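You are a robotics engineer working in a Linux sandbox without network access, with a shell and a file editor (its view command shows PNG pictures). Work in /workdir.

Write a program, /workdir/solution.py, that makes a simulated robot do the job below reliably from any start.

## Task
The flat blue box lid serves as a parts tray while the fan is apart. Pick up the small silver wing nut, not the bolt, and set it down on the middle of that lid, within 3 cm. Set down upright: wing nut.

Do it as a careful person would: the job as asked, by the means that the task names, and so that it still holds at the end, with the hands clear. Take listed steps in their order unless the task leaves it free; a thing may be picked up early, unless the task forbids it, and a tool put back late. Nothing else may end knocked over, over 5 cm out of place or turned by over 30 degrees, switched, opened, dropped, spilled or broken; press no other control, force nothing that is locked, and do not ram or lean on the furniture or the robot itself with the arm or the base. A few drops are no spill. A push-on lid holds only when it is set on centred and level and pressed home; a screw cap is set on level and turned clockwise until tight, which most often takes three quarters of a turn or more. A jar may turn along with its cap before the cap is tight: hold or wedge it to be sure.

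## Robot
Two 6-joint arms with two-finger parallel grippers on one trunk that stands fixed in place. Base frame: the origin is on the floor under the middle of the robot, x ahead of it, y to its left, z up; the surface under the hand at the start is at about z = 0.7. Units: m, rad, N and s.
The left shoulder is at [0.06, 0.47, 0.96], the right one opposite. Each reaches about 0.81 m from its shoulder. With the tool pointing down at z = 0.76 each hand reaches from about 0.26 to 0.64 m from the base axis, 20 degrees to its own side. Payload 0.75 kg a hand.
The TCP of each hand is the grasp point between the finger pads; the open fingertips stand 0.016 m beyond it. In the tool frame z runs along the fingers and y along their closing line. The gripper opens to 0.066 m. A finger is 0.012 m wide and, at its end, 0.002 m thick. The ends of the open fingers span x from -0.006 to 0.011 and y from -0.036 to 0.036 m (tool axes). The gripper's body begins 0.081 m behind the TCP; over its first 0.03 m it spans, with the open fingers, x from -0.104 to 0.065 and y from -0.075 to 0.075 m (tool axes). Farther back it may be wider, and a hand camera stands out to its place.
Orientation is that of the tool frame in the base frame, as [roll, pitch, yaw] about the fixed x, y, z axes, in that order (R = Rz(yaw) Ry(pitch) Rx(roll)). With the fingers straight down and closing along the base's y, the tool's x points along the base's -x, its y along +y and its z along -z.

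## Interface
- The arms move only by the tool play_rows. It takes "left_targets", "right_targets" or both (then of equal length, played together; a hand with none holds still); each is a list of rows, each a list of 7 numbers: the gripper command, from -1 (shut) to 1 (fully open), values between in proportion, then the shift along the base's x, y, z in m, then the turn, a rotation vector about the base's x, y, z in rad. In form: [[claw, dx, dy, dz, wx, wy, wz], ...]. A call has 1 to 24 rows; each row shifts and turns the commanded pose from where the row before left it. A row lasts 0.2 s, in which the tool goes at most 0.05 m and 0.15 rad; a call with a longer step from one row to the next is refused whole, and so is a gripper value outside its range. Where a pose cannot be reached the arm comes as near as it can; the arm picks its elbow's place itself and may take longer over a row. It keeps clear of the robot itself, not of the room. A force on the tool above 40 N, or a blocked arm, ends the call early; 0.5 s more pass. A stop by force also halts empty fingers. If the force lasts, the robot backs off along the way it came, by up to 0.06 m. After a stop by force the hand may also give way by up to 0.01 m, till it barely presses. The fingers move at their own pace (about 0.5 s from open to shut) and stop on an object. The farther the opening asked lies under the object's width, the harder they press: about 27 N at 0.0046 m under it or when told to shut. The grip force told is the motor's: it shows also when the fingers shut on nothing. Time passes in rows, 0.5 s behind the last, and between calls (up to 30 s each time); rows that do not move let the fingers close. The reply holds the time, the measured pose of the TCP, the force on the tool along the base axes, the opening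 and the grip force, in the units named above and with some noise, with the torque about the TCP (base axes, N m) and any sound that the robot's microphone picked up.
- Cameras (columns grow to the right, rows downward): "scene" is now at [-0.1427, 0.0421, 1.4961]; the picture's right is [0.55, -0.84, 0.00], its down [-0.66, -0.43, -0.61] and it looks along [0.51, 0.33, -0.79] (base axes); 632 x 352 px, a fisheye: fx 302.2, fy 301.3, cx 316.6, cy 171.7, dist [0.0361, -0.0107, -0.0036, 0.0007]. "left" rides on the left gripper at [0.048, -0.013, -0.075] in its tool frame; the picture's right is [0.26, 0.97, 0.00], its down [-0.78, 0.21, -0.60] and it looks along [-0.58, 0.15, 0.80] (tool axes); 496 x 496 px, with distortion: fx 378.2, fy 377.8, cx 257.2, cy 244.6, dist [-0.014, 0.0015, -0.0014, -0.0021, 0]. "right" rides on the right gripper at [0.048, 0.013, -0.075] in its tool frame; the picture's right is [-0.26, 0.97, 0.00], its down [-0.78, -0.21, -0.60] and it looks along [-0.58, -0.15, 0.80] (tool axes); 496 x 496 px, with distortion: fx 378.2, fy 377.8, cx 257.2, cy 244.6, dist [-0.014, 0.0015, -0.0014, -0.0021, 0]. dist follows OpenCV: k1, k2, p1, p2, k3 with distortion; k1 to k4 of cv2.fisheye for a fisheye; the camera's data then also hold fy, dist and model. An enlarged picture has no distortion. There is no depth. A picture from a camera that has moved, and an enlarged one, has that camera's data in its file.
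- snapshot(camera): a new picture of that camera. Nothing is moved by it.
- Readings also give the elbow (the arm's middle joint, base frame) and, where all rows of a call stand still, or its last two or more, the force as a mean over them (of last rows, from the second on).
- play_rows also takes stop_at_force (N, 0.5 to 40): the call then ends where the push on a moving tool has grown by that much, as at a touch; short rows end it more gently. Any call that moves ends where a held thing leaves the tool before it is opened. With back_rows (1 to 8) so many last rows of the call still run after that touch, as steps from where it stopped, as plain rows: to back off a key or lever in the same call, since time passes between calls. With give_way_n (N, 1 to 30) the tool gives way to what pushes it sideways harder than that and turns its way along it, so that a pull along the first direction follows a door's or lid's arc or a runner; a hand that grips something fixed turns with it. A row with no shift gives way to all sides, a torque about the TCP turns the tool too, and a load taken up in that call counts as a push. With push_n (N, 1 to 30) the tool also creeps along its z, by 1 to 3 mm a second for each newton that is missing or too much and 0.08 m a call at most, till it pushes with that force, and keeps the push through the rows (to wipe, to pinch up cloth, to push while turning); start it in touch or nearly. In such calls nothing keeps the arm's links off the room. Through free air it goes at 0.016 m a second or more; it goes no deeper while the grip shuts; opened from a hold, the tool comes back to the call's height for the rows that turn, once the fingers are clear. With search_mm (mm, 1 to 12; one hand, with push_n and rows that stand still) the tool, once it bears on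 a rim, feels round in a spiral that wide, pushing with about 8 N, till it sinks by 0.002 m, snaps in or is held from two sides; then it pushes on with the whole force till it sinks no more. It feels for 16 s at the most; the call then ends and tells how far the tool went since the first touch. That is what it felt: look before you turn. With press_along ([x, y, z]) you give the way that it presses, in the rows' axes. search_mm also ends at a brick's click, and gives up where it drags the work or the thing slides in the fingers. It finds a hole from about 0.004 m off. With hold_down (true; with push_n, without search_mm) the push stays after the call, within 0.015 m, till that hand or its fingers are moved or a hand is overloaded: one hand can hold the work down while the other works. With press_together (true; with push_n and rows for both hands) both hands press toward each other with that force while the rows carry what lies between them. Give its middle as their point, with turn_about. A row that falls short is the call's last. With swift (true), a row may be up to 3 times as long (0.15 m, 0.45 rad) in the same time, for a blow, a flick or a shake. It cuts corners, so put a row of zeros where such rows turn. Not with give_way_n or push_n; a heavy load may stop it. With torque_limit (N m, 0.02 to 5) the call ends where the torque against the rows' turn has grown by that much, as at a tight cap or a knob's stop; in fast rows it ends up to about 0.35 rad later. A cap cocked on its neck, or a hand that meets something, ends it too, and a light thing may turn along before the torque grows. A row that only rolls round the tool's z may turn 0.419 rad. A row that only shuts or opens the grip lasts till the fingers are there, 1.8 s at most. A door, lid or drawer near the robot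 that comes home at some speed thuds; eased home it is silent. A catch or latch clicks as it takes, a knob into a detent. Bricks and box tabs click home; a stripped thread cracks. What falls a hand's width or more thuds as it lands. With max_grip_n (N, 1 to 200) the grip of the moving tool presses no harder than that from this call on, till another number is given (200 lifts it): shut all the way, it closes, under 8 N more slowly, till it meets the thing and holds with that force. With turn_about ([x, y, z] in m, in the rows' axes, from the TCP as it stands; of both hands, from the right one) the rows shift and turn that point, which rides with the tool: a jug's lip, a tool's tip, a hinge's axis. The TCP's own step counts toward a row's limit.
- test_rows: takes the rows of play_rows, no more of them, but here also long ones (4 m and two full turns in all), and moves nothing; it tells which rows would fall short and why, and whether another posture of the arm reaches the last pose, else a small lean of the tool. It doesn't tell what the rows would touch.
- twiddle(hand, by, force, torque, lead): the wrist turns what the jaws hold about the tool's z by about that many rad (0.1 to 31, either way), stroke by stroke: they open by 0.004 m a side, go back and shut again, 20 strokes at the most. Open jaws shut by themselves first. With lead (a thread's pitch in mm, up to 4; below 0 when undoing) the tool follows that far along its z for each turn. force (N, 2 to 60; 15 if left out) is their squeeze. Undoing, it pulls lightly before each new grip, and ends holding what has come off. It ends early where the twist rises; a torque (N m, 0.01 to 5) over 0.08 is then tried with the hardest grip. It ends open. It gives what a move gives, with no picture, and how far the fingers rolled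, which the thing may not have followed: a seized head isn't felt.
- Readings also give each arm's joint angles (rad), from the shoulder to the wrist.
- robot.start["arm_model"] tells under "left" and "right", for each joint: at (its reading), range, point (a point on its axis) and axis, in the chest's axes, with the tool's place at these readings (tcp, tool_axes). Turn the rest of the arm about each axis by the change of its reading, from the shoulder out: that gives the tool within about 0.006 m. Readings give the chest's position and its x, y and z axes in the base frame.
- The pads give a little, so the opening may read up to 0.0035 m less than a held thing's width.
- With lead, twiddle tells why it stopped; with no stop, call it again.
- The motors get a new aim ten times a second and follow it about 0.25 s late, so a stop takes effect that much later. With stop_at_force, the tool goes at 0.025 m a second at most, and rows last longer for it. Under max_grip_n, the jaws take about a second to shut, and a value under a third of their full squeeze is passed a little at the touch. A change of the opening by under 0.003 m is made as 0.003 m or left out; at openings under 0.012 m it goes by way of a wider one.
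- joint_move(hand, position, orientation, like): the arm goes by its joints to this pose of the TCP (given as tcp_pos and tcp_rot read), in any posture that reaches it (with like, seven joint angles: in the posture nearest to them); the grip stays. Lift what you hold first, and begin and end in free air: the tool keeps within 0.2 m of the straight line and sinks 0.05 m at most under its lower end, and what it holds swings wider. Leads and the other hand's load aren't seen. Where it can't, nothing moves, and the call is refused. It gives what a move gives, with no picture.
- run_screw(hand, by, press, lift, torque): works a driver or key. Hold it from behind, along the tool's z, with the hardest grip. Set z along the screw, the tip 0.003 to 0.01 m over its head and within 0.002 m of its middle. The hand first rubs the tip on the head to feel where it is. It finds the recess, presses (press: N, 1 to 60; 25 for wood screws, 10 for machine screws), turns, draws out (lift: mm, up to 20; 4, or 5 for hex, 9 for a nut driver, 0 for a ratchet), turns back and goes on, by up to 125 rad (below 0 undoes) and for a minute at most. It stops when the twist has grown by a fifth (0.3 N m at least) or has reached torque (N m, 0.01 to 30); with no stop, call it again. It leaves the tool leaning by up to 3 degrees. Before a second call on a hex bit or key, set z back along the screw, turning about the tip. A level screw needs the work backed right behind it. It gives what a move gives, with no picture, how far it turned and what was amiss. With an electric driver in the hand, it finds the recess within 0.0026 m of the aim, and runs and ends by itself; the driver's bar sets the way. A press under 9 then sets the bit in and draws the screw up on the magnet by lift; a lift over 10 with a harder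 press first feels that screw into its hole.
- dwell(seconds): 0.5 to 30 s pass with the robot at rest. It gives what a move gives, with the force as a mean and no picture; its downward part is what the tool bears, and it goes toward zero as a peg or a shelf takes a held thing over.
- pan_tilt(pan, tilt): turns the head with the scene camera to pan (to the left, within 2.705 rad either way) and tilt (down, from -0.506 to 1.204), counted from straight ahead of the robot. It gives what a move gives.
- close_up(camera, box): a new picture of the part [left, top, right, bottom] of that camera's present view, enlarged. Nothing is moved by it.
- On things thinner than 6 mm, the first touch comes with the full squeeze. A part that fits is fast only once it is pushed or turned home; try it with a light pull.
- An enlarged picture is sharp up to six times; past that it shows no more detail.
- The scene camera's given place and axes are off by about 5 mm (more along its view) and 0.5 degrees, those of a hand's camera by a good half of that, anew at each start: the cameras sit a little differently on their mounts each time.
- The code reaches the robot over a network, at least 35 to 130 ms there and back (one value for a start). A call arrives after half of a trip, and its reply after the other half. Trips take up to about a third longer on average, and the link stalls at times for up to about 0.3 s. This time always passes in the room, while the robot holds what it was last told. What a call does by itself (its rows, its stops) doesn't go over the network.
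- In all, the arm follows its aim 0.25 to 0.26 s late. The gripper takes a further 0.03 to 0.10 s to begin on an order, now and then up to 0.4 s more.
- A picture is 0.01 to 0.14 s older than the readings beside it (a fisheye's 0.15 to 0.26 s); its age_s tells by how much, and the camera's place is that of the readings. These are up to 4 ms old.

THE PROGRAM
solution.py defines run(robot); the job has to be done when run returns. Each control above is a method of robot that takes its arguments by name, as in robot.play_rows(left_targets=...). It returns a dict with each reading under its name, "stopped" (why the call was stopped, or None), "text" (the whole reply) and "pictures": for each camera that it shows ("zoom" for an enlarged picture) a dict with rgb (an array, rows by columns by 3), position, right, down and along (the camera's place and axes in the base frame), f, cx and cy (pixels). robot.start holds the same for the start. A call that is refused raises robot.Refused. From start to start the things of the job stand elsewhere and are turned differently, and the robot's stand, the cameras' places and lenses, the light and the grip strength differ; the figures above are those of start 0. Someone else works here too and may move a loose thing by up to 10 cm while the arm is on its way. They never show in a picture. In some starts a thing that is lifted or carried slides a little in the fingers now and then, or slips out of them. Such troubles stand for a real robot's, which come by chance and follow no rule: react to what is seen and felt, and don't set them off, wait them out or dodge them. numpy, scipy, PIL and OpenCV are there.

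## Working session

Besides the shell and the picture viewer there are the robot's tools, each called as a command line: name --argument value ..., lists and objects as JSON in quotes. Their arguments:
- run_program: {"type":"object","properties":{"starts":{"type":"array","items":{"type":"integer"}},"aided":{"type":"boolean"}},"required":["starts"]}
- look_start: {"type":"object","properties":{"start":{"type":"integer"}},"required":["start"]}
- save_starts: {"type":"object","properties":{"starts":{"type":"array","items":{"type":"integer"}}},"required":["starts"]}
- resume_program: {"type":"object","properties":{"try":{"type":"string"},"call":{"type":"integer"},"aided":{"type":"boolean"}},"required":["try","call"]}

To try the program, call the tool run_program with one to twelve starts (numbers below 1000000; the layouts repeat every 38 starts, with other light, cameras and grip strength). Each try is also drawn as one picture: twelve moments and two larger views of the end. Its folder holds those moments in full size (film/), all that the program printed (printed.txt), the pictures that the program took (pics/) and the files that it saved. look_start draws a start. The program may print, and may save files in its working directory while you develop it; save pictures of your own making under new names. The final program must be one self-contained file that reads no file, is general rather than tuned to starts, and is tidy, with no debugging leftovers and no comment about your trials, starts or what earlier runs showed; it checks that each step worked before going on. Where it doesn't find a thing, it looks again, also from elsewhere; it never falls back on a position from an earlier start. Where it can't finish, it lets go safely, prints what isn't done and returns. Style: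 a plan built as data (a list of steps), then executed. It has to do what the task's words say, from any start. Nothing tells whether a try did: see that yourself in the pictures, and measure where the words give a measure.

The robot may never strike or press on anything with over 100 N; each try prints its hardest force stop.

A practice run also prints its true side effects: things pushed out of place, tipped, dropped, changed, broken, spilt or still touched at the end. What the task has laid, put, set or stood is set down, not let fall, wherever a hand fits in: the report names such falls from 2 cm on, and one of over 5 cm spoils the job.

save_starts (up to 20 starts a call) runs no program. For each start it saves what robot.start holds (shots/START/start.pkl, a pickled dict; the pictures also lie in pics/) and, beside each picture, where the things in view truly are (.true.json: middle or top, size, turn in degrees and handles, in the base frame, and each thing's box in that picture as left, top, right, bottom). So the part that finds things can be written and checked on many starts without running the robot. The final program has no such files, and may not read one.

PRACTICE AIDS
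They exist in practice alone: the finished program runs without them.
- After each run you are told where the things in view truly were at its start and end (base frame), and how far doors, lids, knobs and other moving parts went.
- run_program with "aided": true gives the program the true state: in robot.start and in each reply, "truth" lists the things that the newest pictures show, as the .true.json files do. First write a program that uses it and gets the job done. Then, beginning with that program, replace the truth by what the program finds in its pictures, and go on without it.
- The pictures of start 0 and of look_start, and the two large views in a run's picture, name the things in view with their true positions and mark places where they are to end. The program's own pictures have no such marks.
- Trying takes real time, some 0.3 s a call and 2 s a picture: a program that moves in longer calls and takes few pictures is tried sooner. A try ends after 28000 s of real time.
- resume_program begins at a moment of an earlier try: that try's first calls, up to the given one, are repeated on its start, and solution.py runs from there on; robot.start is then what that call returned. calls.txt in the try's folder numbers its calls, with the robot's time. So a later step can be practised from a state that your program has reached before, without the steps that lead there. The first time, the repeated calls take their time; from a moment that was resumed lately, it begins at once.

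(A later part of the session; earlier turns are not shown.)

run_program --starts '[52,53,54,55,56,57,58,59,60,61,62,71]' --aided true

```text
start 52: the program ran to its end; ended at 93 s after 82 calls; force stops 0; side effects: none; picture: runs/018_start52/film.png
truly, at the start (base frame, m): box lid middle [0.34, 0.038, 0.712], turned -162.0 degrees; paint brush middle [0.56, -0.33, 0.708], turned 5.0 degrees; bolt middle [0.45, -0.22, 0.709], turned -90.0 degrees; fourth rim clip of the small front guard middle [0.647, -0.523, 0.779], turned to 70.0 degrees (shut 0.0, open 70.0); sponge middle [0.68, -0.165, 0.716]; washing up bowl middle [0.79, 0.09, 0.775], turned -90.0 degrees; third rim clip of the small front guard middle [0.865, -0.444, 0.779], turned to 70.0 degrees (shut 0.0, open 70.0)
truly, at the end (base frame, m): wing nut middle [0.344, 0.041, 0.729], turned 89.0 degrees; box lid middle [0.34, 0.038, 0.712], turned -162.0 degrees; bolt middle [0.45, -0.22, 0.709], turned -90.0 degrees; paint brush middle [0.56, -0.33, 0.708], turned 5.0 degrees; fourth rim clip of the small front guard middle [0.647, -0.523, 0.779], turned to 70.0 degrees (shut 0.0, open 70.0)
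truly, parts that move: fourth rim clip of the small front guard turns from 0 (shut) to 70 (open) degrees: 70 at the start, 70 to 70 on the way, 70 at the end; third rim clip of the small front guard turns from 0 (shut) to 70 (open) degrees: 70 at the start, 70 to 70 on the way, 70 at the end
Could not come nearer: the wing nut is not where it was.
Done: the wing nut stands 3 mm from the middle of the lid.

start 53: the program ran to its end; ended at 90 s after 88 calls; force stops 0; side effects: none; picture: runs/018_start53/film.png
truly, at the start (base frame, m): box lid middle [0.455, 0.125, 0.712], turned -162.0 degrees; bolt middle [0.55, -0.17, 0.709], turned -90.0 degrees; paint brush middle [0.66, -0.28, 0.708], turned 5.0 degrees; fourth rim clip of the small front guard middle [0.747, -0.473, 0.779], turned to 70.0 degrees (shut 0.0, open 70.0)
truly, at the end (base frame, m): wing nut middle [0.458, 0.129, 0.729], turned -177.0 degrees; box lid middle [0.453, 0.127, 0.712], turned -163.0 degrees; bolt middle [0.55, -0.17, 0.709], turned -90.0 degrees; paint brush middle [0.66, -0.28, 0.708], turned 5.0 degrees; fourth rim clip of the small front guard middle [0.747, -0.473, 0.779], turned to 70.0 degrees (shut 0.0, open 70.0)
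truly, parts that move: fourth rim clip of the small front guard turns from 0 (shut) to 70 (open) degrees: 70 at the start, 70 to 70 on the way, 70 at the end
Could not come nearer: the wing nut is not where it was.
Done: the wing nut stands 7 mm from the middle of the lid.

start 54: the program ran to its end; ended at 167 s after 156 calls; force stops 0; side effects: none; picture: runs/018_start54/film.png
truly, at the start (base frame, m): box lid middle [0.407, 0.108, 0.712], turned -140.0 degrees; bolt middle [0.5, -0.22, 0.709], turned -90.0 degrees; paint brush middle [0.61, -0.33, 0.708], turned 5.0 degrees; sponge middle [0.73, -0.165, 0.716]; fourth rim clip of the small front guard middle [0.697, -0.523, 0.779], turned to 70.0 degrees (shut 0.0, open 70.0)
truly, at the end (base frame, m): wing nut middle [0.41, 0.101, 0.729], turned -168.0 degrees; box lid middle [0.408, 0.106, 0.712], turned -140.0 degrees; bolt middle [0.5, -0.22, 0.709], turned -90.0 degrees; paint brush middle [0.61, -0.33, 0.708], turned 5.0 degrees; fourth rim clip of the small front guard middle [0.697, -0.523, 0.779], turned to 70.0 degrees (shut 0.0, open 70.0)
truly, parts that move: fourth rim clip of the small front guard turns from 0 (shut) to 70 (open) degrees: 70 at the start, 70 to 70 on the way, 70 at the end
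Could not hover over the wing nut: the wing nut is not where it was.
Done: the wing nut stands 4 mm from the middle of the lid.

start 55: the program ran to its end; ended at 114 s after 111 calls; force stops 0; side effects: none; picture: runs/018_start55/film.png
truly, at the start (base frame, m): wing nut middle [0.335, -0.168, 0.71], turned -156.0 degrees; box lid middle [0.361, 0.149, 0.712], turned 66.0 degrees; bolt middle [0.45, -0.17, 0.709], turned -90.0 degrees; paint brush middle [0.56, -0.28, 0.708], turned 5.0 degrees; sponge middle [0.68, -0.115, 0.716]; washing up bowl middle [0.79, 0.14, 0.775], turned -90.0 degrees
truly, at the end (base frame, m): wing nut middle [0.361, 0.146, 0.729], turned -165.0 degrees; box lid middle [0.361, 0.148, 0.712], turned 66.0 degrees; paint brush middle [0.56, -0.28, 0.708], turned 5.0 degrees; fourth rim clip of the small front guard middle [0.647, -0.473, 0.779], turned to 70.0 degrees (shut 0.0, open 70.0); bolt middle [0.45, -0.17, 0.709], turned -90.0 degrees
truly, parts that move: fourth rim clip of the small front guard turns from 0 (shut) to 70 (open) degrees: 70 at the start, 70 to 70 on the way, 70 at the end
Done: the wing nut stands 3 mm from the middle of the lid.

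start 56: the program ran to its end; ended at 139 s after 175 calls; force stops 0; side effects: none; picture: runs/018_start56/film.png
truly, at the start (base frame, m): wing nut middle [0.245, -0.06, 0.71], turned 171.0 degrees; box lid middle [0.38, 0.225, 0.712], turned -172.0 degrees; bolt middle [0.45, -0.12, 0.709], turned -90.0 degrees; paint brush middle [0.56, -0.23, 0.708], turned 5.0 degrees; washing up bowl middle [0.79, 0.19, 0.775], turned -90.0 degrees; sponge middle [0.68, -0.065, 0.716]
truly, at the end (base frame, m): wing nut middle [0.391, 0.234, 0.729], turned 136.0 degrees; box lid middle [0.38, 0.225, 0.712], turned -172.0 degrees; fourth rim clip of the small front guard middle [0.647, -0.423, 0.779], turned to 70.0 degrees (shut 0.0, open 70.0); paint brush middle [0.56, -0.23, 0.708], turned 5.0 degrees; bolt middle [0.45, -0.12, 0.709], turned -90.0 degrees; black sling bag middle [0.531, -0.696, 0.722]
truly, parts that move: fourth rim clip of the small front guard turns from 0 (shut) to 70 (open) degrees: 70 at the start, 70 to 70 on the way, 70 at the end; fifth rim clip of the small front guard turns from 0 (shut) to 70 (open) degrees: 70 at the start, 70 to 70 on the way, 70 at the end
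Done: the wing nut stands 12 mm from the middle of the lid.

start 57: the program ran to its end; ended at 75 s after 75 calls; force stops 0; side effects: none; picture: runs/018_start57/film.png
truly, at the start (base frame, m): wing nut middle [0.403, -0.214, 0.71], turned -76.0 degrees; box lid middle [0.338, 0.045, 0.712], turned -88.0 degrees; bolt middle [0.45, -0.22, 0.709], turned -90.0 degrees; paint brush middle [0.56, -0.33, 0.708], turned 5.0 degrees; washing up bowl middle [0.79, 0.09, 0.775], turned -90.0 degrees; sponge middle [0.68, -0.165, 0.716]
truly, at the end (base frame, m): wing nut middle [0.344, 0.043, 0.729], turned -90.0 degrees; box lid middle [0.338, 0.045, 0.712], turned -88.0 degrees; bolt middle [0.45, -0.22, 0.709], turned -90.0 degrees; paint brush middle [0.56, -0.33, 0.708], turned 5.0 degrees; fourth rim clip of the small front guard middle [0.647, -0.523, 0.779], turned to 70.0 degrees (shut 0.0, open 70.0)
truly, parts that move: fourth rim clip of the small front guard turns from 0 (shut) to 70 (open) degrees: 70 at the start, 70 to 70 on the way, 70 at the end
Could not come nearer: the wing nut is not where it was.
Done: the wing nut stands 4 mm from the middle of the lid.

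start 58: the program ran to its end; ended at 71 s after 68 calls; force stops 0; side effects: none; picture: runs/018_start58/film.png
truly, at the start (base frame, m): box lid middle [0.319, 0.067, 0.712], turned 3.0 degrees; bolt middle [0.4, -0.17, 0.709], turned -90.0 degrees; paint brush middle [0.51, -0.28, 0.708], turned 5.0 degrees; washing up bowl middle [0.74, 0.14, 0.775], turned -90.0 degrees; sponge middle [0.63, -0.115, 0.716]
truly, at the end (base frame, m): wing nut middle [0.324, 0.059, 0.729], turned 66.0 degrees; box lid middle [0.321, 0.063, 0.712], turned 3.0 degrees; fourth rim clip of the small front guard middle [0.597, -0.473, 0.779], turned to 70.0 degrees (shut 0.0, open 70.0); paint brush middle [0.51, -0.28, 0.708], turned 5.0 degrees; bolt middle [0.4, -0.17, 0.709], turned -90.0 degrees
truly, parts that move: fourth rim clip of the small front guard turns from 0 (shut) to 70 (open) degrees: 70 at the start, 70 to 70 on the way, 70 at the end
Done: the wing nut stands 6 mm from the middle of the lid.

start 59: the program ran to its end; ended at 133 s after 124 calls; force stops 0; side effects: none; picture: runs/018_start59/film.png
truly, at the start (base frame, m): wing nut middle [0.368, -0.06, 0.71], turned 166.0 degrees; box lid middle [0.333, 0.203, 0.712], turned -92.0 degrees; bolt middle [0.45, -0.12, 0.709], turned -90.0 degrees; washing up bowl middle [0.79, 0.19, 0.775], turned -90.0 degrees; paint brush middle [0.56, -0.23, 0.708], turned 5.0 degrees
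truly, at the end (base frame, m): wing nut middle [0.332, 0.211, 0.729], turned -154.0 degrees; box lid middle [0.327, 0.218, 0.712], turned -92.0 degrees; fourth rim clip of the small front guard middle [0.647, -0.423, 0.779], turned to 70.0 degrees (shut 0.0, open 70.0); paint brush middle [0.56, -0.23, 0.708], turned 5.0 degrees; bolt middle [0.45, -0.12, 0.709], turned -90.0 degrees; black sling bag middle [0.531, -0.696, 0.722]
truly, parts that move: fourth rim clip of the small front guard turns from 0 (shut) to 70 (open) degrees: 70 at the start, 70 to 70 on the way, 70 at the end
Could not come nearer: the wing nut is not where it was.
Could not put the fingers round the hub: a finger rests on something.
Done: the wing nut stands 8 mm from the middle of the lid.

start 60: the program ran to its end; ended at 116 s after 116 calls; force stops 0; side effects: none; picture: runs/018_start60/film.png
truly, at the start (base frame, m): wing nut middle [0.438, -0.151, 0.71], turned -89.0 degrees; box lid middle [0.376, 0.152, 0.712], turned -71.0 degrees; bolt middle [0.5, -0.17, 0.709], turned -90.0 degrees; paint brush middle [0.61, -0.28, 0.708], turned 5.0 degrees; sponge middle [0.73, -0.115, 0.716]
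truly, at the end (base frame, m): wing nut middle [0.376, 0.151, 0.729], turned -98.0 degrees; box lid middle [0.376, 0.15, 0.712], turned -70.0 degrees; bolt middle [0.5, -0.17, 0.709], turned -90.0 degrees; paint brush middle [0.61, -0.28, 0.708], turned 5.0 degrees; fourth rim clip of the small front guard middle [0.697, -0.473, 0.779], turned to 70.0 degrees (shut 0.0, open 70.0)
truly, parts that move: fourth rim clip of the small front guard turns from 0 (shut) to 70 (open) degrees: 70 at the start, 70 to 70 on the way, 70 at the end
Done: the wing nut stands 2 mm from the middle of the lid.

start 61: the program ran to its end; ended at 108 s after 107 calls; force stops 0; side effects: none; picture: runs/018_start61/film.png
truly, at the start (base frame, m): wing nut middle [0.362, -0.101, 0.71], turned -89.0 degrees; box lid middle [0.397, 0.131, 0.712], turned -18.0 degrees; bolt middle [0.5, -0.12, 0.709], turned -90.0 degrees; paint brush middle [0.61, -0.23, 0.708], turned 5.0 degrees; sponge middle [0.73, -0.065, 0.716]
truly, at the end (base frame, m): wing nut middle [0.401, 0.13, 0.729], turned -105.0 degrees; box lid middle [0.398, 0.13, 0.712], turned -18.0 degrees; fourth rim clip of the small front guard middle [0.697, -0.423, 0.779], turned to 70.0 degrees (shut 0.0, open 70.0); paint brush middle [0.61, -0.23, 0.708], turned 5.0 degrees
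truly, parts that move: fourth rim clip of the small front guard turns from 0 (shut) to 70 (open) degrees: 70 at the start, 70 to 70 on the way, 70 at the end
Done: the wing nut stands 2 mm from the middle of the lid.

start 62: the program ran to its end; ended at 121 s after 129 calls; force stops 0; side effects: none; picture: runs/018_start62/film.png
truly, at the start (base frame, m): box lid middle [0.368, 0.147, 0.712], turned -87.0 degrees; bolt middle [0.45, -0.17, 0.709], turned -90.0 degrees; paint brush middle [0.56, -0.28, 0.708], turned 5.0 degrees; sponge middle [0.68, -0.115, 0.716]
truly, at the end (base frame, m): wing nut middle [0.374, 0.148, 0.729], turned -47.0 degrees; box lid middle [0.369, 0.147, 0.712], turned -86.0 degrees; paint brush middle [0.56, -0.28, 0.708], turned 5.0 degrees; bolt middle [0.45, -0.17, 0.709], turned -90.0 degrees; fourth rim clip of the small front guard middle [0.647, -0.473, 0.779], turned to 70.0 degrees (shut 0.0, open 70.0)
truly, parts that move: fourth rim clip of the small front guard turns from 0 (shut) to 70 (open) degrees: 70 at the start, 70 to 70 on the way, 70 at the end
Done: the wing nut stands 2 mm from the middle of the lid.

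start 71: the program ran to its end; ended at 696 s after 431 calls; force stops 0; side effects: none; picture: runs/018_start71/film.png
truly, at the start (base frame, m): box lid middle [0.54, 0.002, 0.712], turned -127.0 degrees; bolt middle [0.339, -0.226, 0.709], turned -135.0 degrees; sponge middle [0.541, -0.35, 0.716]; paint brush middle [0.339, -0.382, 0.708], turned -40.0 degrees
truly, at the end (base frame, m): box lid middle [0.54, 0.002, 0.712], turned -127.0 degrees; bolt middle [0.339, -0.226, 0.709], turned -135.0 degrees; sponge middle [0.541, -0.35, 0.716]; paint brush middle [0.339, -0.382, 0.708], turned -40.0 degrees; washing up bowl middle [0.799, -0.247, 0.775], turned -135.0 degrees
Could not find the wing nut: the wing nut was not found.
Could not find the wing nut: the wing nut was not found.
Could not find the wing nut: the wing nut was not found.
Could not find the wing nut: the wing nut was not found.
Could not find the wing nut: the wing nut was not found.
Could not find the wing nut: the wing nut was not found.
Could not find the wing nut: the wing nut was not found.
Could not find the wing nut: the wing nut was not found.
Could not find the wing nut: the wing nut was not found.
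Could not find the wing nut: the wing nut was not found.
Could not find the wing nut: the wing nut was not found.
Not done: the wing nut does not stand on the middle of the lid.
```

```bash
cd /workdir; wc -l src/*.py; cat runs/018_start71/trace.txt | cut -c1-220 | head -80; ls runs/018_start71/pics | head -50
```

```text
  328 src/p1_vision.py
  216 src/p2_arm.py
  354 src/p3_job.py
   20 src/t_map.py
   22 src/t_under.py
   74 src/trace.py
 1014 total
== clear the view #0
      #1 test every row is in reach
      #2 l n9 tip [360.5 418.9 265.6] w 66.0 F [14.4 -3.3  1.5] t 2.5  
                     true box lid [0.54, 0.002, 0.712] -127.0 0
                     true bolt [0.339, -0.226, 0.709] -135.0 0
      #3 test every row is in reach
      #4 r n8 tip [ 360.1 -379.2  263.7] w 66.0 F [12.8  4.7  2.7] t 4.8  
== find the lid #6
   #7 lid 0.61 [536.   0.  -0.] [0.54, 0.002, 0.712]
== find the wing nut #7
   #8 nut 0.34 [236.9  -3.4  -0.5] yaw 146 tilt 0.3 px/mm 2.0 cpu 1.2 ([0.238, 0.0, 0.71], -32.0, 0)
   #9 nut 0.30 [237.3  -3.3  -1.6] yaw 146 tilt 1.1 px/mm 2.0 cpu 1.0 ([0.238, 0.0, 0.71], -32.0, 0)
   #10 nut 0.25 [241.3 115.9  -0.7] yaw 110 tilt 1.1 px/mm 2.0 cpu 1.0 ([0.238, 0.0, 0.71], -32.0, 0)
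   #11 nut 0.29 [ 264.8 -321.    -0.4] yaw 161 tilt 2.6 px/mm 1.8 cpu 1.1 ([0.238, 0.0, 0.71], -32.0, 0)
   #12 nut 0.31 [ 264.  -321.6    0.5] yaw 148 tilt 1.5 px/mm 1.7 cpu 1.3 ([0.238, 0.0, 0.71], -32.0, 0)
   #13 nut 0.24 [814.1 -84.2  -0.4] yaw 13 tilt 0.9 px/mm 1.4 cpu 1.5 ([0.238, 0.0, 0.71], -32.0, 0)
      #14 test every row is in reach
      #15 r n24 tip [ 307.6 -168.4  177.2] w 66.0 F [-11.2  -9.4  -1. ] t 19.7  
      #16 r n5 tip [ 297.  -114.6  155.4] w 66.0 F [-11.4 -13.4   0.7] t 21.3  
   #17 nut 0.24 [160.9   3.4   0.2] yaw 10 tilt 2.3 px/mm 2.2 cpu 1.2 ([0.238, 0.0, 0.71], -32.0, 0)
      #18 test every row is in reach
      #19 r n4 tip [ 300.5 -219.7  163.8] w 66.0 F [11.8 11.3 -3.4] t 24.2  
   #20 nut 0.20 [ 136.7 -295.9   -0.6] yaw 27 tilt 1.1 px/mm 2.2 cpu 0.6 ([0.238, 0.0, 0.71], -32.0, 0)
      #21 test every row is in reach
      #22 r n4 tip [ 298.5 -329.6  160.2] w 66.0 F [13.2  7.2 -2.1] t 26.4  
   #23 nut 0.23 [ 152.8 -403.2    3.2] yaw 32 tilt 2.4 px/mm 2.3 cpu 0.6 ([0.238, 0.0, 0.71], -32.0, 0)
      #24 test every row is in reach
      #25 r n24 tip [ 347.  -367.3  233.7] w 66.0 F [-11.3  -4.6  -4.3] t 32.7  
      #26 r n7 tip [ 361.9 -378.8  257.8] w 66.0 F [-12.7  -1.9  -4.9] t 34.7  
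      #27 test every row is in reach
      #28 l n24 tip [307.1 163.5 170.2] w 66.0 F [-10.   11.4  -0.6] t 40.2  
      #29 l n4 tip [295.8 114.6 152.7] w 66.0 F [-12.7  13.5  -0.7] t 41.6  
   #30 nut 0.17 [89.2 79.7 -3. ] yaw 172 tilt 1.9 px/mm 1.9 cpu 1.1 ([0.238, 0.0, 0.71], -32.0, 0)
      #31 test every row is in reach
      #32 l n6 tip [422.4 198.1 158.7] w 66.0 F [-13.1   8.2   0.8] t 44.9  
   #33 nut 0.21 [312.8 159.2   4.2] yaw 29 tilt 2.6 px/mm 2.5 cpu 0.6 ([0.238, 0.0, 0.71], -32.0, 0)
      #34 test every row is in reach
      #35 l n24 tip [369.7 375.7 242.7] w 66.0 F [ 0.5 -0.3 -8.4] t 51.1  
      #36 l n5 tip [357.4 418.3 261.8] w 66.0 F [ 0.3 -0.4 -9.2] t 52.8  
      #37 test every row is in reach
      #38 l n2 tip [358.7 420.5 256.6] w 66.0 F [-12.9   2.9  -5.3] t 53.8  
      #39 test every row is in reach
      #40 r n24 tip [ 407.4 -247.8  170.3] w 66.0 F [-14.8  -8.6  -0.5] t 59.3  
      #41 r n4 tip [ 417.7 -222.4  154.3] w 66.0 F [-16.8 -10.4  -1.1] t 60.7  
   #42 nut 0.22 [ 348.7 -217.9   -0.4] yaw 94 tilt 1.2 px/mm 2.8 cpu 0.9 ([0.238, 0.0, 0.71], -32.0, 0)
!! Setback('the wing nut was not found')
PRINT Could not find the wing nut: the wing nut was not found.
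== clear the view #42
      #43 test every row is in reach
      #44 r n24 tip [ 370.2 -352.5  248.5] w 66.0 F [-0.2  1.  -8.9] t 67.2  
      #45 r n4 tip [ 362.  -378.5  264.1] w 66.0 F [ 1.2  0.7 -8.9] t 68.6  
== find the lid #45
   #46 lid 0.60 [536.   0.   0.] [0.54, 0.002, 0.712]
== find the wing nut #46
   #47 nut 0.35 [236.1  -3.8  -0.6] yaw 150 tilt 0.1 px/mm 2.0 cpu 0.9 ([0.238, 0.0, 0.71], -32.0, 0)
   #48 nut 0.35 [235.8  -4.   -0.6] yaw 149 tilt 0.8 px/mm 2.0 cpu 0.7 ([0.238, 0.0, 0.71], -32.0, 0)
   #49 nut 0.23 [240.8 116.1   0.4] yaw 109 tilt 1.5 px/mm 2.0 cpu 1.1 ([0.238, 0.0, 0.71], -32.0, 0)
   #50 nut 0.30 [ 263.9 -321.     1.7] yaw 154 tilt 0.4 px/mm 1.8 cpu 1.6 ([0.238, 0.0, 0.71], -32.0, 0)
   #51 nut 0.30 [ 263.  -320.2    3.2] yaw 142 tilt 2.6 px/mm 1.7 cpu 1.0 ([0.238, 0.0, 0.71], -32.0, 0)
   #52 nut 0.23 [456.4 -44.2  19.1] yaw 12 tilt 2.9 px/mm 1.8 cpu 1.2 ([0.238, 0.0, 0.71], -32.0, 0)
      #53 test every row is in reach
      #54 r n24 tip [ 303.5 -146.6  165.8] w 66.0 F [-11.3 -10.8  -0.8] t 81.5  
      #55 r n3 tip [ 296.3 -114.4  153. ] w 66.0 F [-11.6 -13.4   0.5] t 82.8  
   #56 nut 0.21 [ 98.2 -41.4  -0.9] yaw -27 tilt 1.1 px/mm 1.9 cpu 0.9 ([0.238, 0.0, 0.71], -32.0, 0)
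      #57 test every row is in reach
      #58 r n4 tip [ 301.6 -219.2  160.5] w 66.0 F [12.6 10.  -2.5] t 85.3  
   #59 nut 0.21 [ 135.3 -296.    -3.3] yaw 31 tilt 1.1 px/mm 2.2 cpu 0.7 ([0.238, 0.0, 0.71], -32.0, 0)
      #60 test every row is in reach
      #61 r n4 tip [ 298.2 -327.7  164.6] w 66.0 F [13.   6.4 -2.5] t 87.6  
   #62 nut 0.23 [ 150.3 -404.3    0.8] yaw 35 tilt 2.0 px/mm 2.3 cpu 0.8 ([0.238, 0.0, 0.71], -32.0, 0)
      #63 test every row is in reach
      #64 r n24 tip [ 343.9 -367.1  229.8] w 66.0 F [-11.5  -4.1  -3.2] t 94.0  
      #65 r n8 tip [ 362.  -381.4  255.6] w 66.0 F [-13.1  -2.8  -3.4] t 96.2  
      #66 test every row is in reach
      #67 l n24 tip [307.7 160.9 173.1] w 66.0 F [-10.6  11.7  -0.4] t 101.8  
      #68 l n4 tip [299.4 112.9 156.4] w 66.0 F [-12.3  14.5  -0.2] t 103.2  
   #69 nut 0.20 [224.9 107.8  -7.8] yaw 44 tilt 1.9 px/mm 2.7 cpu 1.1 ([0.238, 0.0, 0.71], -32.0, 0)
      #70 test every row is in reach
      #71 l n6 tip [419.3 200.1 159.7] w 66.0 F [-15.9  10.5   1.1] t 106.6  
   #72 nut 0.19 [243.1  65.8   0.4] yaw 15 tilt 2.2 px/mm 2.0 cpu 0.8 ([0.238, 0.0, 0.71], -32.0, 0)
000_left.json
000_left.png
000_right.json
000_right.png
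000_scene.json
000_scene.png
007_scene.json
007_scene.png
008_zoom.json
008_zoom.png
009_zoom.json
009_zoom.png
010_zoom.json
010_zoom.png
011_zoom.json
011_zoom.png
012_zoom.json
012_zoom.png
013_zoom.json
013_zoom.png
015_zoom.json
015_zoom.png
020_zoom.json
020_zoom.png
023_zoom.json
023_zoom.png
027_zoom.json
027_zoom.png
036_zoom.json
036_zoom.png
039_zoom.json
039_zoom.png
051_zoom.json
051_zoom.png
056_zoom.json
056_zoom.png
057_zoom.json
057_zoom.png
058_zoom.json
058_zoom.png
059_zoom.json
059_zoom.png
060_zoom.json
060_zoom.png
061_zoom.json
061_zoom.png
063_zoom.json
063_zoom.png
068_zoom.json
068_zoom.png
```

```bash
cd /workdir; cat src/p3_job.py
```

```text
# ---------------------------------------------------------------- the job

PARKS = {"left": stance((0.36, 0.42, 0.96)), "right": stance((0.36, -0.38, 0.96))}
WORK_AREA = np.array([0.42, 0.07, TABLE_Z])
SCENE_SPOTS = [np.array([x, y, TABLE_Z]) for x, y in ((0.37, -0.12), (0.37, 0.18), (0.37, -0.36), (0.62, -0.1))]
LOOKOUTS = [("right", (0.21, -0.11)), ("right", (0.21, -0.22)), ("right", (0.21, -0.33)), ("left", (0.21, 0.0)),
            ("left", (0.21, 0.11)), ("left", (0.33, 0.2)), ("left", (0.33, 0.05)), ("right", (0.33, -0.1)),
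            ("right", (0.33, -0.22))]

HEADINGS = np.arange(-180, 180, 15) * DEG
LEANS = np.arange(-30, 46, 5) * DEG
LEAN_COSTS = np.interp(LEANS / DEG, (-30, -20, -10, 0, 10, 20, 35, 45), (7, 0.7, 0.15, 0, 0.15, 0.6, 2, 8))
SKEWS = np.array([0, -12, 12, -24, 24]) * DEG
UPRIGHT = [rotation(UP * yaw) for yaw in np.arange(0, 180, 6) * DEG]

GRIP_OPENING = 30 * MM
HOVER_GAP = 70 * MM
CARRY_HEIGHT = 40 * MM
IN_THE_OPEN = 0.30  # nearer to the robot, its own body hides the table and cramps the hands
RELAY_COST = 2.5
LIKELY_SCORE, SURE_SCORE = 0.28, 0.38
GOOD_ENOUGH = 20 * MM

Route = namedtuple("Route", "arm pick drop")


def over(place, heading, lean):
    """The stance that has the fingertips on the ground on both sides of the hub of a nut standing at this place."""
    ahead, above = 4 * MM * np.sin(lean), MM + 5 * MM * np.abs(np.sin(lean))
    shift = np.broadcast_arrays(ahead * np.cos(heading), ahead * np.sin(heading), above)
    return stance(place + np.stack(shift, axis=-1), heading, lean)


def in_the_open(pose):
    return np.maximum(pose, [IN_THE_OPEN, *pose[1:]])


def way_in(pick):
    hover = drawn_back(pick, HOVER_GAP)
    return [in_the_open(raised(hover, 0.06)), hover]


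def way_out(pose, height):
    """Up by that height, and out from under the robot's front."""
    above = pose + [np.clip(0.22 - pose[0], 0, 0.025), 0, height, 0, 0]
    return [above, in_the_open(above)]


def tilt_of(nut):
    return np.arccos(np.clip(nut.turn[2, 2], -1, 1))


class Job:
    """What is known of the scene, and the actions that the steps of the plan name."""

    def __init__(self, robot):
        self.robot = robot
        self.arms = {name: Arm(robot, name) for name in PARKS}
        self.scene = self.overview = self.lid = self.nut = self.route = None
        self.failed_routes = []
        self.scene_place = None
        self.skew = self.grip_height = 0.0
        self.bias = np.zeros(3)

    def beyond_lid(self, points):
        return outside_lid((points - self.lid.place) @ self.lid.turn)

    def floor(self, points):
        return TABLE_Z + LID_FLOOR * (self.beyond_lid(points) < 0)

    def miss(self):
        return length((self.nut.place - self.lid.place)[:2])

    def is_done(self):
        return tilt_of(self.nut) < 20 * DEG and self.miss() < GOOD_ENOUGH

    # -- survey

    def park(self, arm):
        here = arm.stance()
        if length(here - PARKS[arm.name]) > 0.04:
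            above = raised(in_the_open(here), max(0.86 - here[2], 0))
            ways = [[above + [ahead, 0, 0, 0, 0], PARKS[arm.name]] for ahead in (0, 0.05, 0.1)]
            arm.go(*next(filter(arm.can_follow, ways), ways[0]))

    def clear_view(self):
        for arm in self.arms.values():
            self.park(arm)
        if self.scene is None:
            self.robot.pan_tilt(pan=0.0, tilt=0.95)
            self.scene = Camera(self.robot, "scene", self.robot.snapshot(camera="scene")["pictures"]["scene"])

    def find_lid(self):
        for shift, radius in (((0, 0, 0), 0.45), ((0.05, 0.15, 0), 0.5), ((0.05, -0.2, 0), 0.5)):
            view = self.scene.around(WORK_AREA + shift, radius)
            lid = match_lid(view)
            if lid.score > 0.25:
                self.lid, self.overview = lid, view
                return
        raise Setback("the blue lid was not found")

    def views(self):
        """Looks at where the nut may be: from the head, then from a hand that looks under the robot's front."""
        expected = [] if self.nut is None else [self.nut.place]
        for spot in expected + SCENE_SPOTS:
            yield self.scene.around, spot, 0.165
        for name, spot in LOOKOUTS:
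            arm, spot = self.arms[name], np.append(spot, TABLE_Z)
            self.park(next(other for other in self.arms.values() if other is not arm))
            pose = arm.unwound(stance(spot + (0.09, 0, 0.16), np.pi, 20 * DEG))
            if arm.can_follow([pose]):
                arm.claw = 1.0
                arm.go(pose)
                yield arm.look, spot, 0.1

    def find_nut(self):
        for look, spot, radius in self.views():
            nut = match_nut(look(spot, radius), UPRIGHT, self.floor)
            if nut.score < LIKELY_SCORE:
                continue
            view = look(nut.place + 10 * MM * UP, 0.055)
            nut = match_nut(view, UPRIGHT, self.floor, 4, nut)
            if nut.score > SURE_SCORE:
                self.nut = nut._replace(place=view.at_height(nut.place, self.floor(nut.place)))
                self.scene_place = self.nut.place if look == self.scene.around else None
                return
        raise Setback("the wing nut was not found")

    # -- choice of a route

    def spots(self):
        """Where the nut may be set down, and the cost of each: the lid's middle, then places for a handover."""
        grid = np.array([(x, y, TABLE_Z) for x in IN_THE_OPEN + np.arange(0, 0.25, 0.03)
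                         for y in np.arange(-0.2, 0.3, 0.03)])
        detour = length(grid - self.nut.place) + length(grid - self.lid.place) - self.miss()
        gap = self.beyond_lid(grid)
        costs = RELAY_COST + np.where(gap < 0, 0, 1 + (clutter(self.overview, grid) / 0.08) ** 4)
        usable = (np.abs(gap) > 0.05) & (costs < 10) & (detour < 0.25)
        spots = np.vstack([self.lid.place, grid[usable]])
        spots[:, 2] = self.floor(spots)
        return spots, np.append(0, costs[usable]) + length(spots - self.nut.place)

    def hindrance(self, arm, picks):
        """The cost of a finger's coming down on the lid's rim, and of a grip like one that has failed there."""
        tcp, turn = tool_pose(picks)
        gap = np.min([self.beyond_lid(tcp + turn @ (TIP + (x, y, 0))) for x in (-8 * MM, 8 * MM)
                      for y in (-0.7 * GRIP_OPENING, 0.7 * GRIP_OPENING)], axis=0)
        cost = (self.beyond_lid(self.nut.place) > 0) * (np.maximum(5 * MM - gap, 0) / (4 * MM)) ** 2
        for failed in self.failed_routes:
            apart = wrap(picks - failed.pick) / [0.03, 0.03, 0.03, 20 * DEG, 15 * DEG]
            cost += 3 * (failed.arm is arm) * np.exp(-length(apart) ** 2)
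        return cost

    def routes(self):
        """Ways to bring the nut to the lid's middle, easiest first. The hand keeps its lean all the way, so the nut
        stays upright. Where no hand can do it alone, one sets the nut down in the other's reach."""
        spots, spot_costs = self.spots()
        skews = np.tile(SKEWS, 2)[:, None]
        headings = bearing(self.nut.turn[:, 0]) + skews + np.repeat([0, np.pi], len(SKEWS))[:, None]
        picks, drops = over(self.nut.place, headings, LEANS), over(spots[:, None, None], HEADINGS[:, None], LEANS)
        strains = {arm: arm.strain(drops) for arm in self.arms.values()}
        onward = np.min([strain + strain[0].min(axis=0) + LEAN_COSTS for strain in strains.values()], axis=(0, 3))
        onward = np.minimum(onward, np.roll(onward, len(HEADINGS) // 2, axis=1))
        onward[0] = 0
        onward += spot_costs[:, None]
        options = []
        for arm, strain in strains.items():
            pick_costs = arm.strain(picks) + self.hindrance(arm, picks) + LEAN_COSTS + (skews / (15 * DEG)) ** 2
            for grip, lean in np.argwhere(np.isfinite(pick_costs)):
                turning = np.abs(wrap(headings[grip] - HEADINGS))
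                costs = (pick_costs[grip, lean] + strain[..., lean] + onward + 0.1 * turning).ravel()
                options += [(costs[k], Route(arm, picks[grip, lean], drops[..., lean, :].reshape(-1, 5)[k]))
                            for k in np.argsort(costs)[:16] if np.isfinite(costs[k])]
        return [route for _, route in sorted(options, key=lambda option: option[0])]

    def first_clear(self, routes, margin):
        """The first route that keeps the arm that far from the robot's own body."""
        nearer, reachable, tests = np.array([margin, 0, 5 * MM, 0, 0]), {}, 0
        for arm, pick, drop in routes:
            pick, drop = arm.unwound(pick), arm.unwound(drop)
            fetch, key = [*way_in(pick), pick - nearer, *way_out(pick, CARRY_HEIGHT)], (arm, *pick)
            if key not in reachable:
                reachable[key] = arm.can_follow(fetch)
            if reachable[key] and tests < 200:
                tests += 1
                if arm.can_follow([*fetch, raised(drop, CARRY_HEIGHT - LID_FLOOR), drop - nearer, raised(drop, 0.06)]):
                    return Route(arm, pick, drop)
        return None

    def choose_route(self):
        routes = self.routes()
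        self.route = self.first_clear(routes, 14 * MM) or self.first_clear(routes, 0)
        if self.route is None:
            raise Setback("no hand can bring the wing nut to the lid")

    # -- transfer

    def see_fingertips(self):
        """Find where the hand's camera sees the fingertips, so that they can be steered by its pictures."""
        arm, sightings = self.route.arm, []
        if arm.seen_tip is not None:
            return
        arm.open_to(FULL_OPENING)
        for shift in ((0, 0, -0.02), (0, -0.15 * np.sign(arm.shoulder[1]), -0.05), (0.1, 0, -0.03)):
            arm.go(PARKS[arm.name] + [*shift, 0, 0])
            fingers = match_fingers(arm.camera.whole(), *arm.pose())
            sightings.append(fingers._replace(place=arm.in_tool(fingers.place + fingers.turn @ TIP)))
            if fingers.score > 0.33:
                break
        if best_of(sightings).score < 0.22:
            raise Setback("the hand's camera does not show its fingertips")
        arm.seen_tip = best_of(sightings).place

    def sight_nut(self, radius, moved):
        arm, last = self.route.arm, self.nut
        turns = [rotation(UP * yaw * DEG) @ last.turn for yaw in (0, -8, 8, -16, 16)]
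        for wider in (1, 1.6):
            nut = match_nut(arm.look(last.place + 10 * MM * UP, radius * wider), turns, lambda _: last.place[2], 3, last)
            if nut.score > SURE_SCORE and length(nut.place - last.place) < moved:
                self.nut = nut
                return
        raise Setback("the wing nut is not where it was")

    def hover(self):
        arm, pick, _ = self.route
        arm.claw = float(2 * GRIP_OPENING / FULL_OPENING - 1)
        self.skew = pick[3] - bearing(self.nut.turn[:, 0])
        arm.go(*way_in(pick), within=5 * MM)
        self.sight_nut(0.07, 0.05)

    def grip_stance(self):
        arm, pick, _ = self.route
        heading = pick[3] + wrap(bearing(self.nut.turn[:, 0]) + self.skew - pick[3], np.pi)
        pose = over(self.nut.place, heading, pick[4])
        return stance(pose[:3] + arm.in_base(TIP) - arm.in_base(arm.seen_tip), *pose[3:])

    def close_in(self, gap, above, within):
        arm = self.route.arm
        for _ in range(4):
            arm.go(raised(drawn_back(self.grip_stance(), gap), above), within=within, step=0.015)
            self.sight_nut(0.04, 0.015)
            if length(raised(drawn_back(self.grip_stance(), gap), above)[:3] - arm.in_base(TIP)) < 1.5 * within:
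                return
        raise Setback("the fingers do not settle over the wing nut")

    def straddle_hub(self):
        """Once the fingertips touch the ground, they and the nut are equally far down, which fixes its place."""
        arm = self.route.arm
        for _ in range(4):
            arm.lower_to_touch(self.grip_stance()[:3] - 15 * MM * UP)
            self.sight_nut(0.04, 0.015)
            depth = (self.grip_stance() - arm.stance())[2]
            if depth < -9 * MM:
                raise Setback("a finger rests on something")
            sight = self.nut.place - arm.in_base(arm.camera.eye)
            self.nut = self.nut._replace(place=self.nut.place - sight * depth / sight[2])
            if length((self.grip_stance() - arm.stance())[:2]) < 2.5 * MM:
                return
            arm.go(raised(arm.stance(), 14 * MM), step=0.015)
        raise Setback("the fingers do not settle beside the hub")

    def grip(self):
        arm = self.route.arm
        self.grip_height = arm.in_base(TIP)[2] - self.floor(self.nut.place)
        arm.open_to(0)
        if not 9 * MM < arm.read("gripper_width") < 18 * MM:
            raise Setback("the fingers did not close on the hub")
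        self.bias = np.zeros(3)
        if self.scene_place is not None:
            self.bias = (arm.stance() - over(self.scene_place, *arm.stance()[3:]))[:3] * [1, 1, 0]

    def carry(self):
        arm, _, drop = self.route
        height = TABLE_Z + CARRY_HEIGHT + self.grip_height
        above, outside = way_out(arm.stance(), height - arm.stance()[2])
        end = stance([*(drop[:3] + self.bias)[:2], height], *drop[3:])
        for pose in [above, *path_through([above, outside, end], 0.06, 0.5)]:
            self.nut = self.nut._replace(place=pose[:3])
            arm.go(pose, within=5 * MM, step=0.02)
            if not arm.holds():
                raise Setback("the wing nut slipped out of the fingers")

    def set_down(self):
        arm, _, drop = self.route
        goal = drop[:3] + self.bias
        spot = goal if length((goal - arm.in_base(TIP))[:2]) < 10 * MM else arm.in_base(TIP)
        arm.lower_to_touch(np.append(spot[:2], TABLE_Z + self.grip_height - 15 * MM))

    def withdraw(self):
        arm = self.route.arm
        arm.open_to(GRIP_OPENING)
        arm.go(*way_out(arm.stance(), 0.06), step=0.015)

    def let_go(self):
        """After a setback: set down what the hand holds, and take the hand away."""
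        if self.route is None:
            return
        arm = self.route.arm
        self.failed_routes.append(self.route)
        for needed, action in ((arm.holds(), self.set_down), (arm.stance()[2] < 0.8, self.withdraw)):
            try:
                if needed:
                    action()
            except (Setback, self.robot.Refused) as trouble:
                print(f"While letting go: {trouble}.")


# ---------------------------------------------------------------- the plan

Step = namedtuple("Step", "name action arguments", defaults=[{}])

SURVEY = [
    Step("clear the view", Job.clear_view),
    Step("find the lid", Job.find_lid),
    Step("find the wing nut", Job.find_nut),
    Step("take the hands clear", Job.clear_view),
]
TRANSFER = [
    Step("choose a hand and a route", Job.choose_route),
    Step("see where the fingertips are", Job.see_fingertips),
    Step("hover over the wing nut", Job.hover),
    Step("come nearer", Job.close_in, dict(gap=20 * MM, above=15 * MM, within=3 * MM)),
    Step("come down to the wings", Job.close_in, dict(gap=0, above=15 * MM, within=2.5 * MM)),
    Step("put the fingers round the hub", Job.straddle_hub),
    Step("grip the hub", Job.grip),
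    Step("carry the wing nut over the lid", Job.carry),
    Step("set it down", Job.set_down),
    Step("let go and withdraw", Job.withdraw),
]
ROUNDS = 10


def execute(job, steps):
    for step in steps:
        try:
            step.action(job, **step.arguments)
        except (Setback, job.robot.Refused) as trouble:
            print(f"Could not {step.name}: {trouble}.")
            return False
    return True


def run(robot):
    job = Job(robot)
    for rounds_left in range(ROUNDS, -1, -1):
        if not execute(job, SURVEY):
            continue
        if job.is_done():
            print(f"Done: the wing nut stands {job.miss() / MM:.0f} mm from the middle of the lid.")
            return
        if rounds_left and not execute(job, TRANSFER):
            job.let_go()
    print("Not done: the wing nut does not stand on the middle of the lid.")
```

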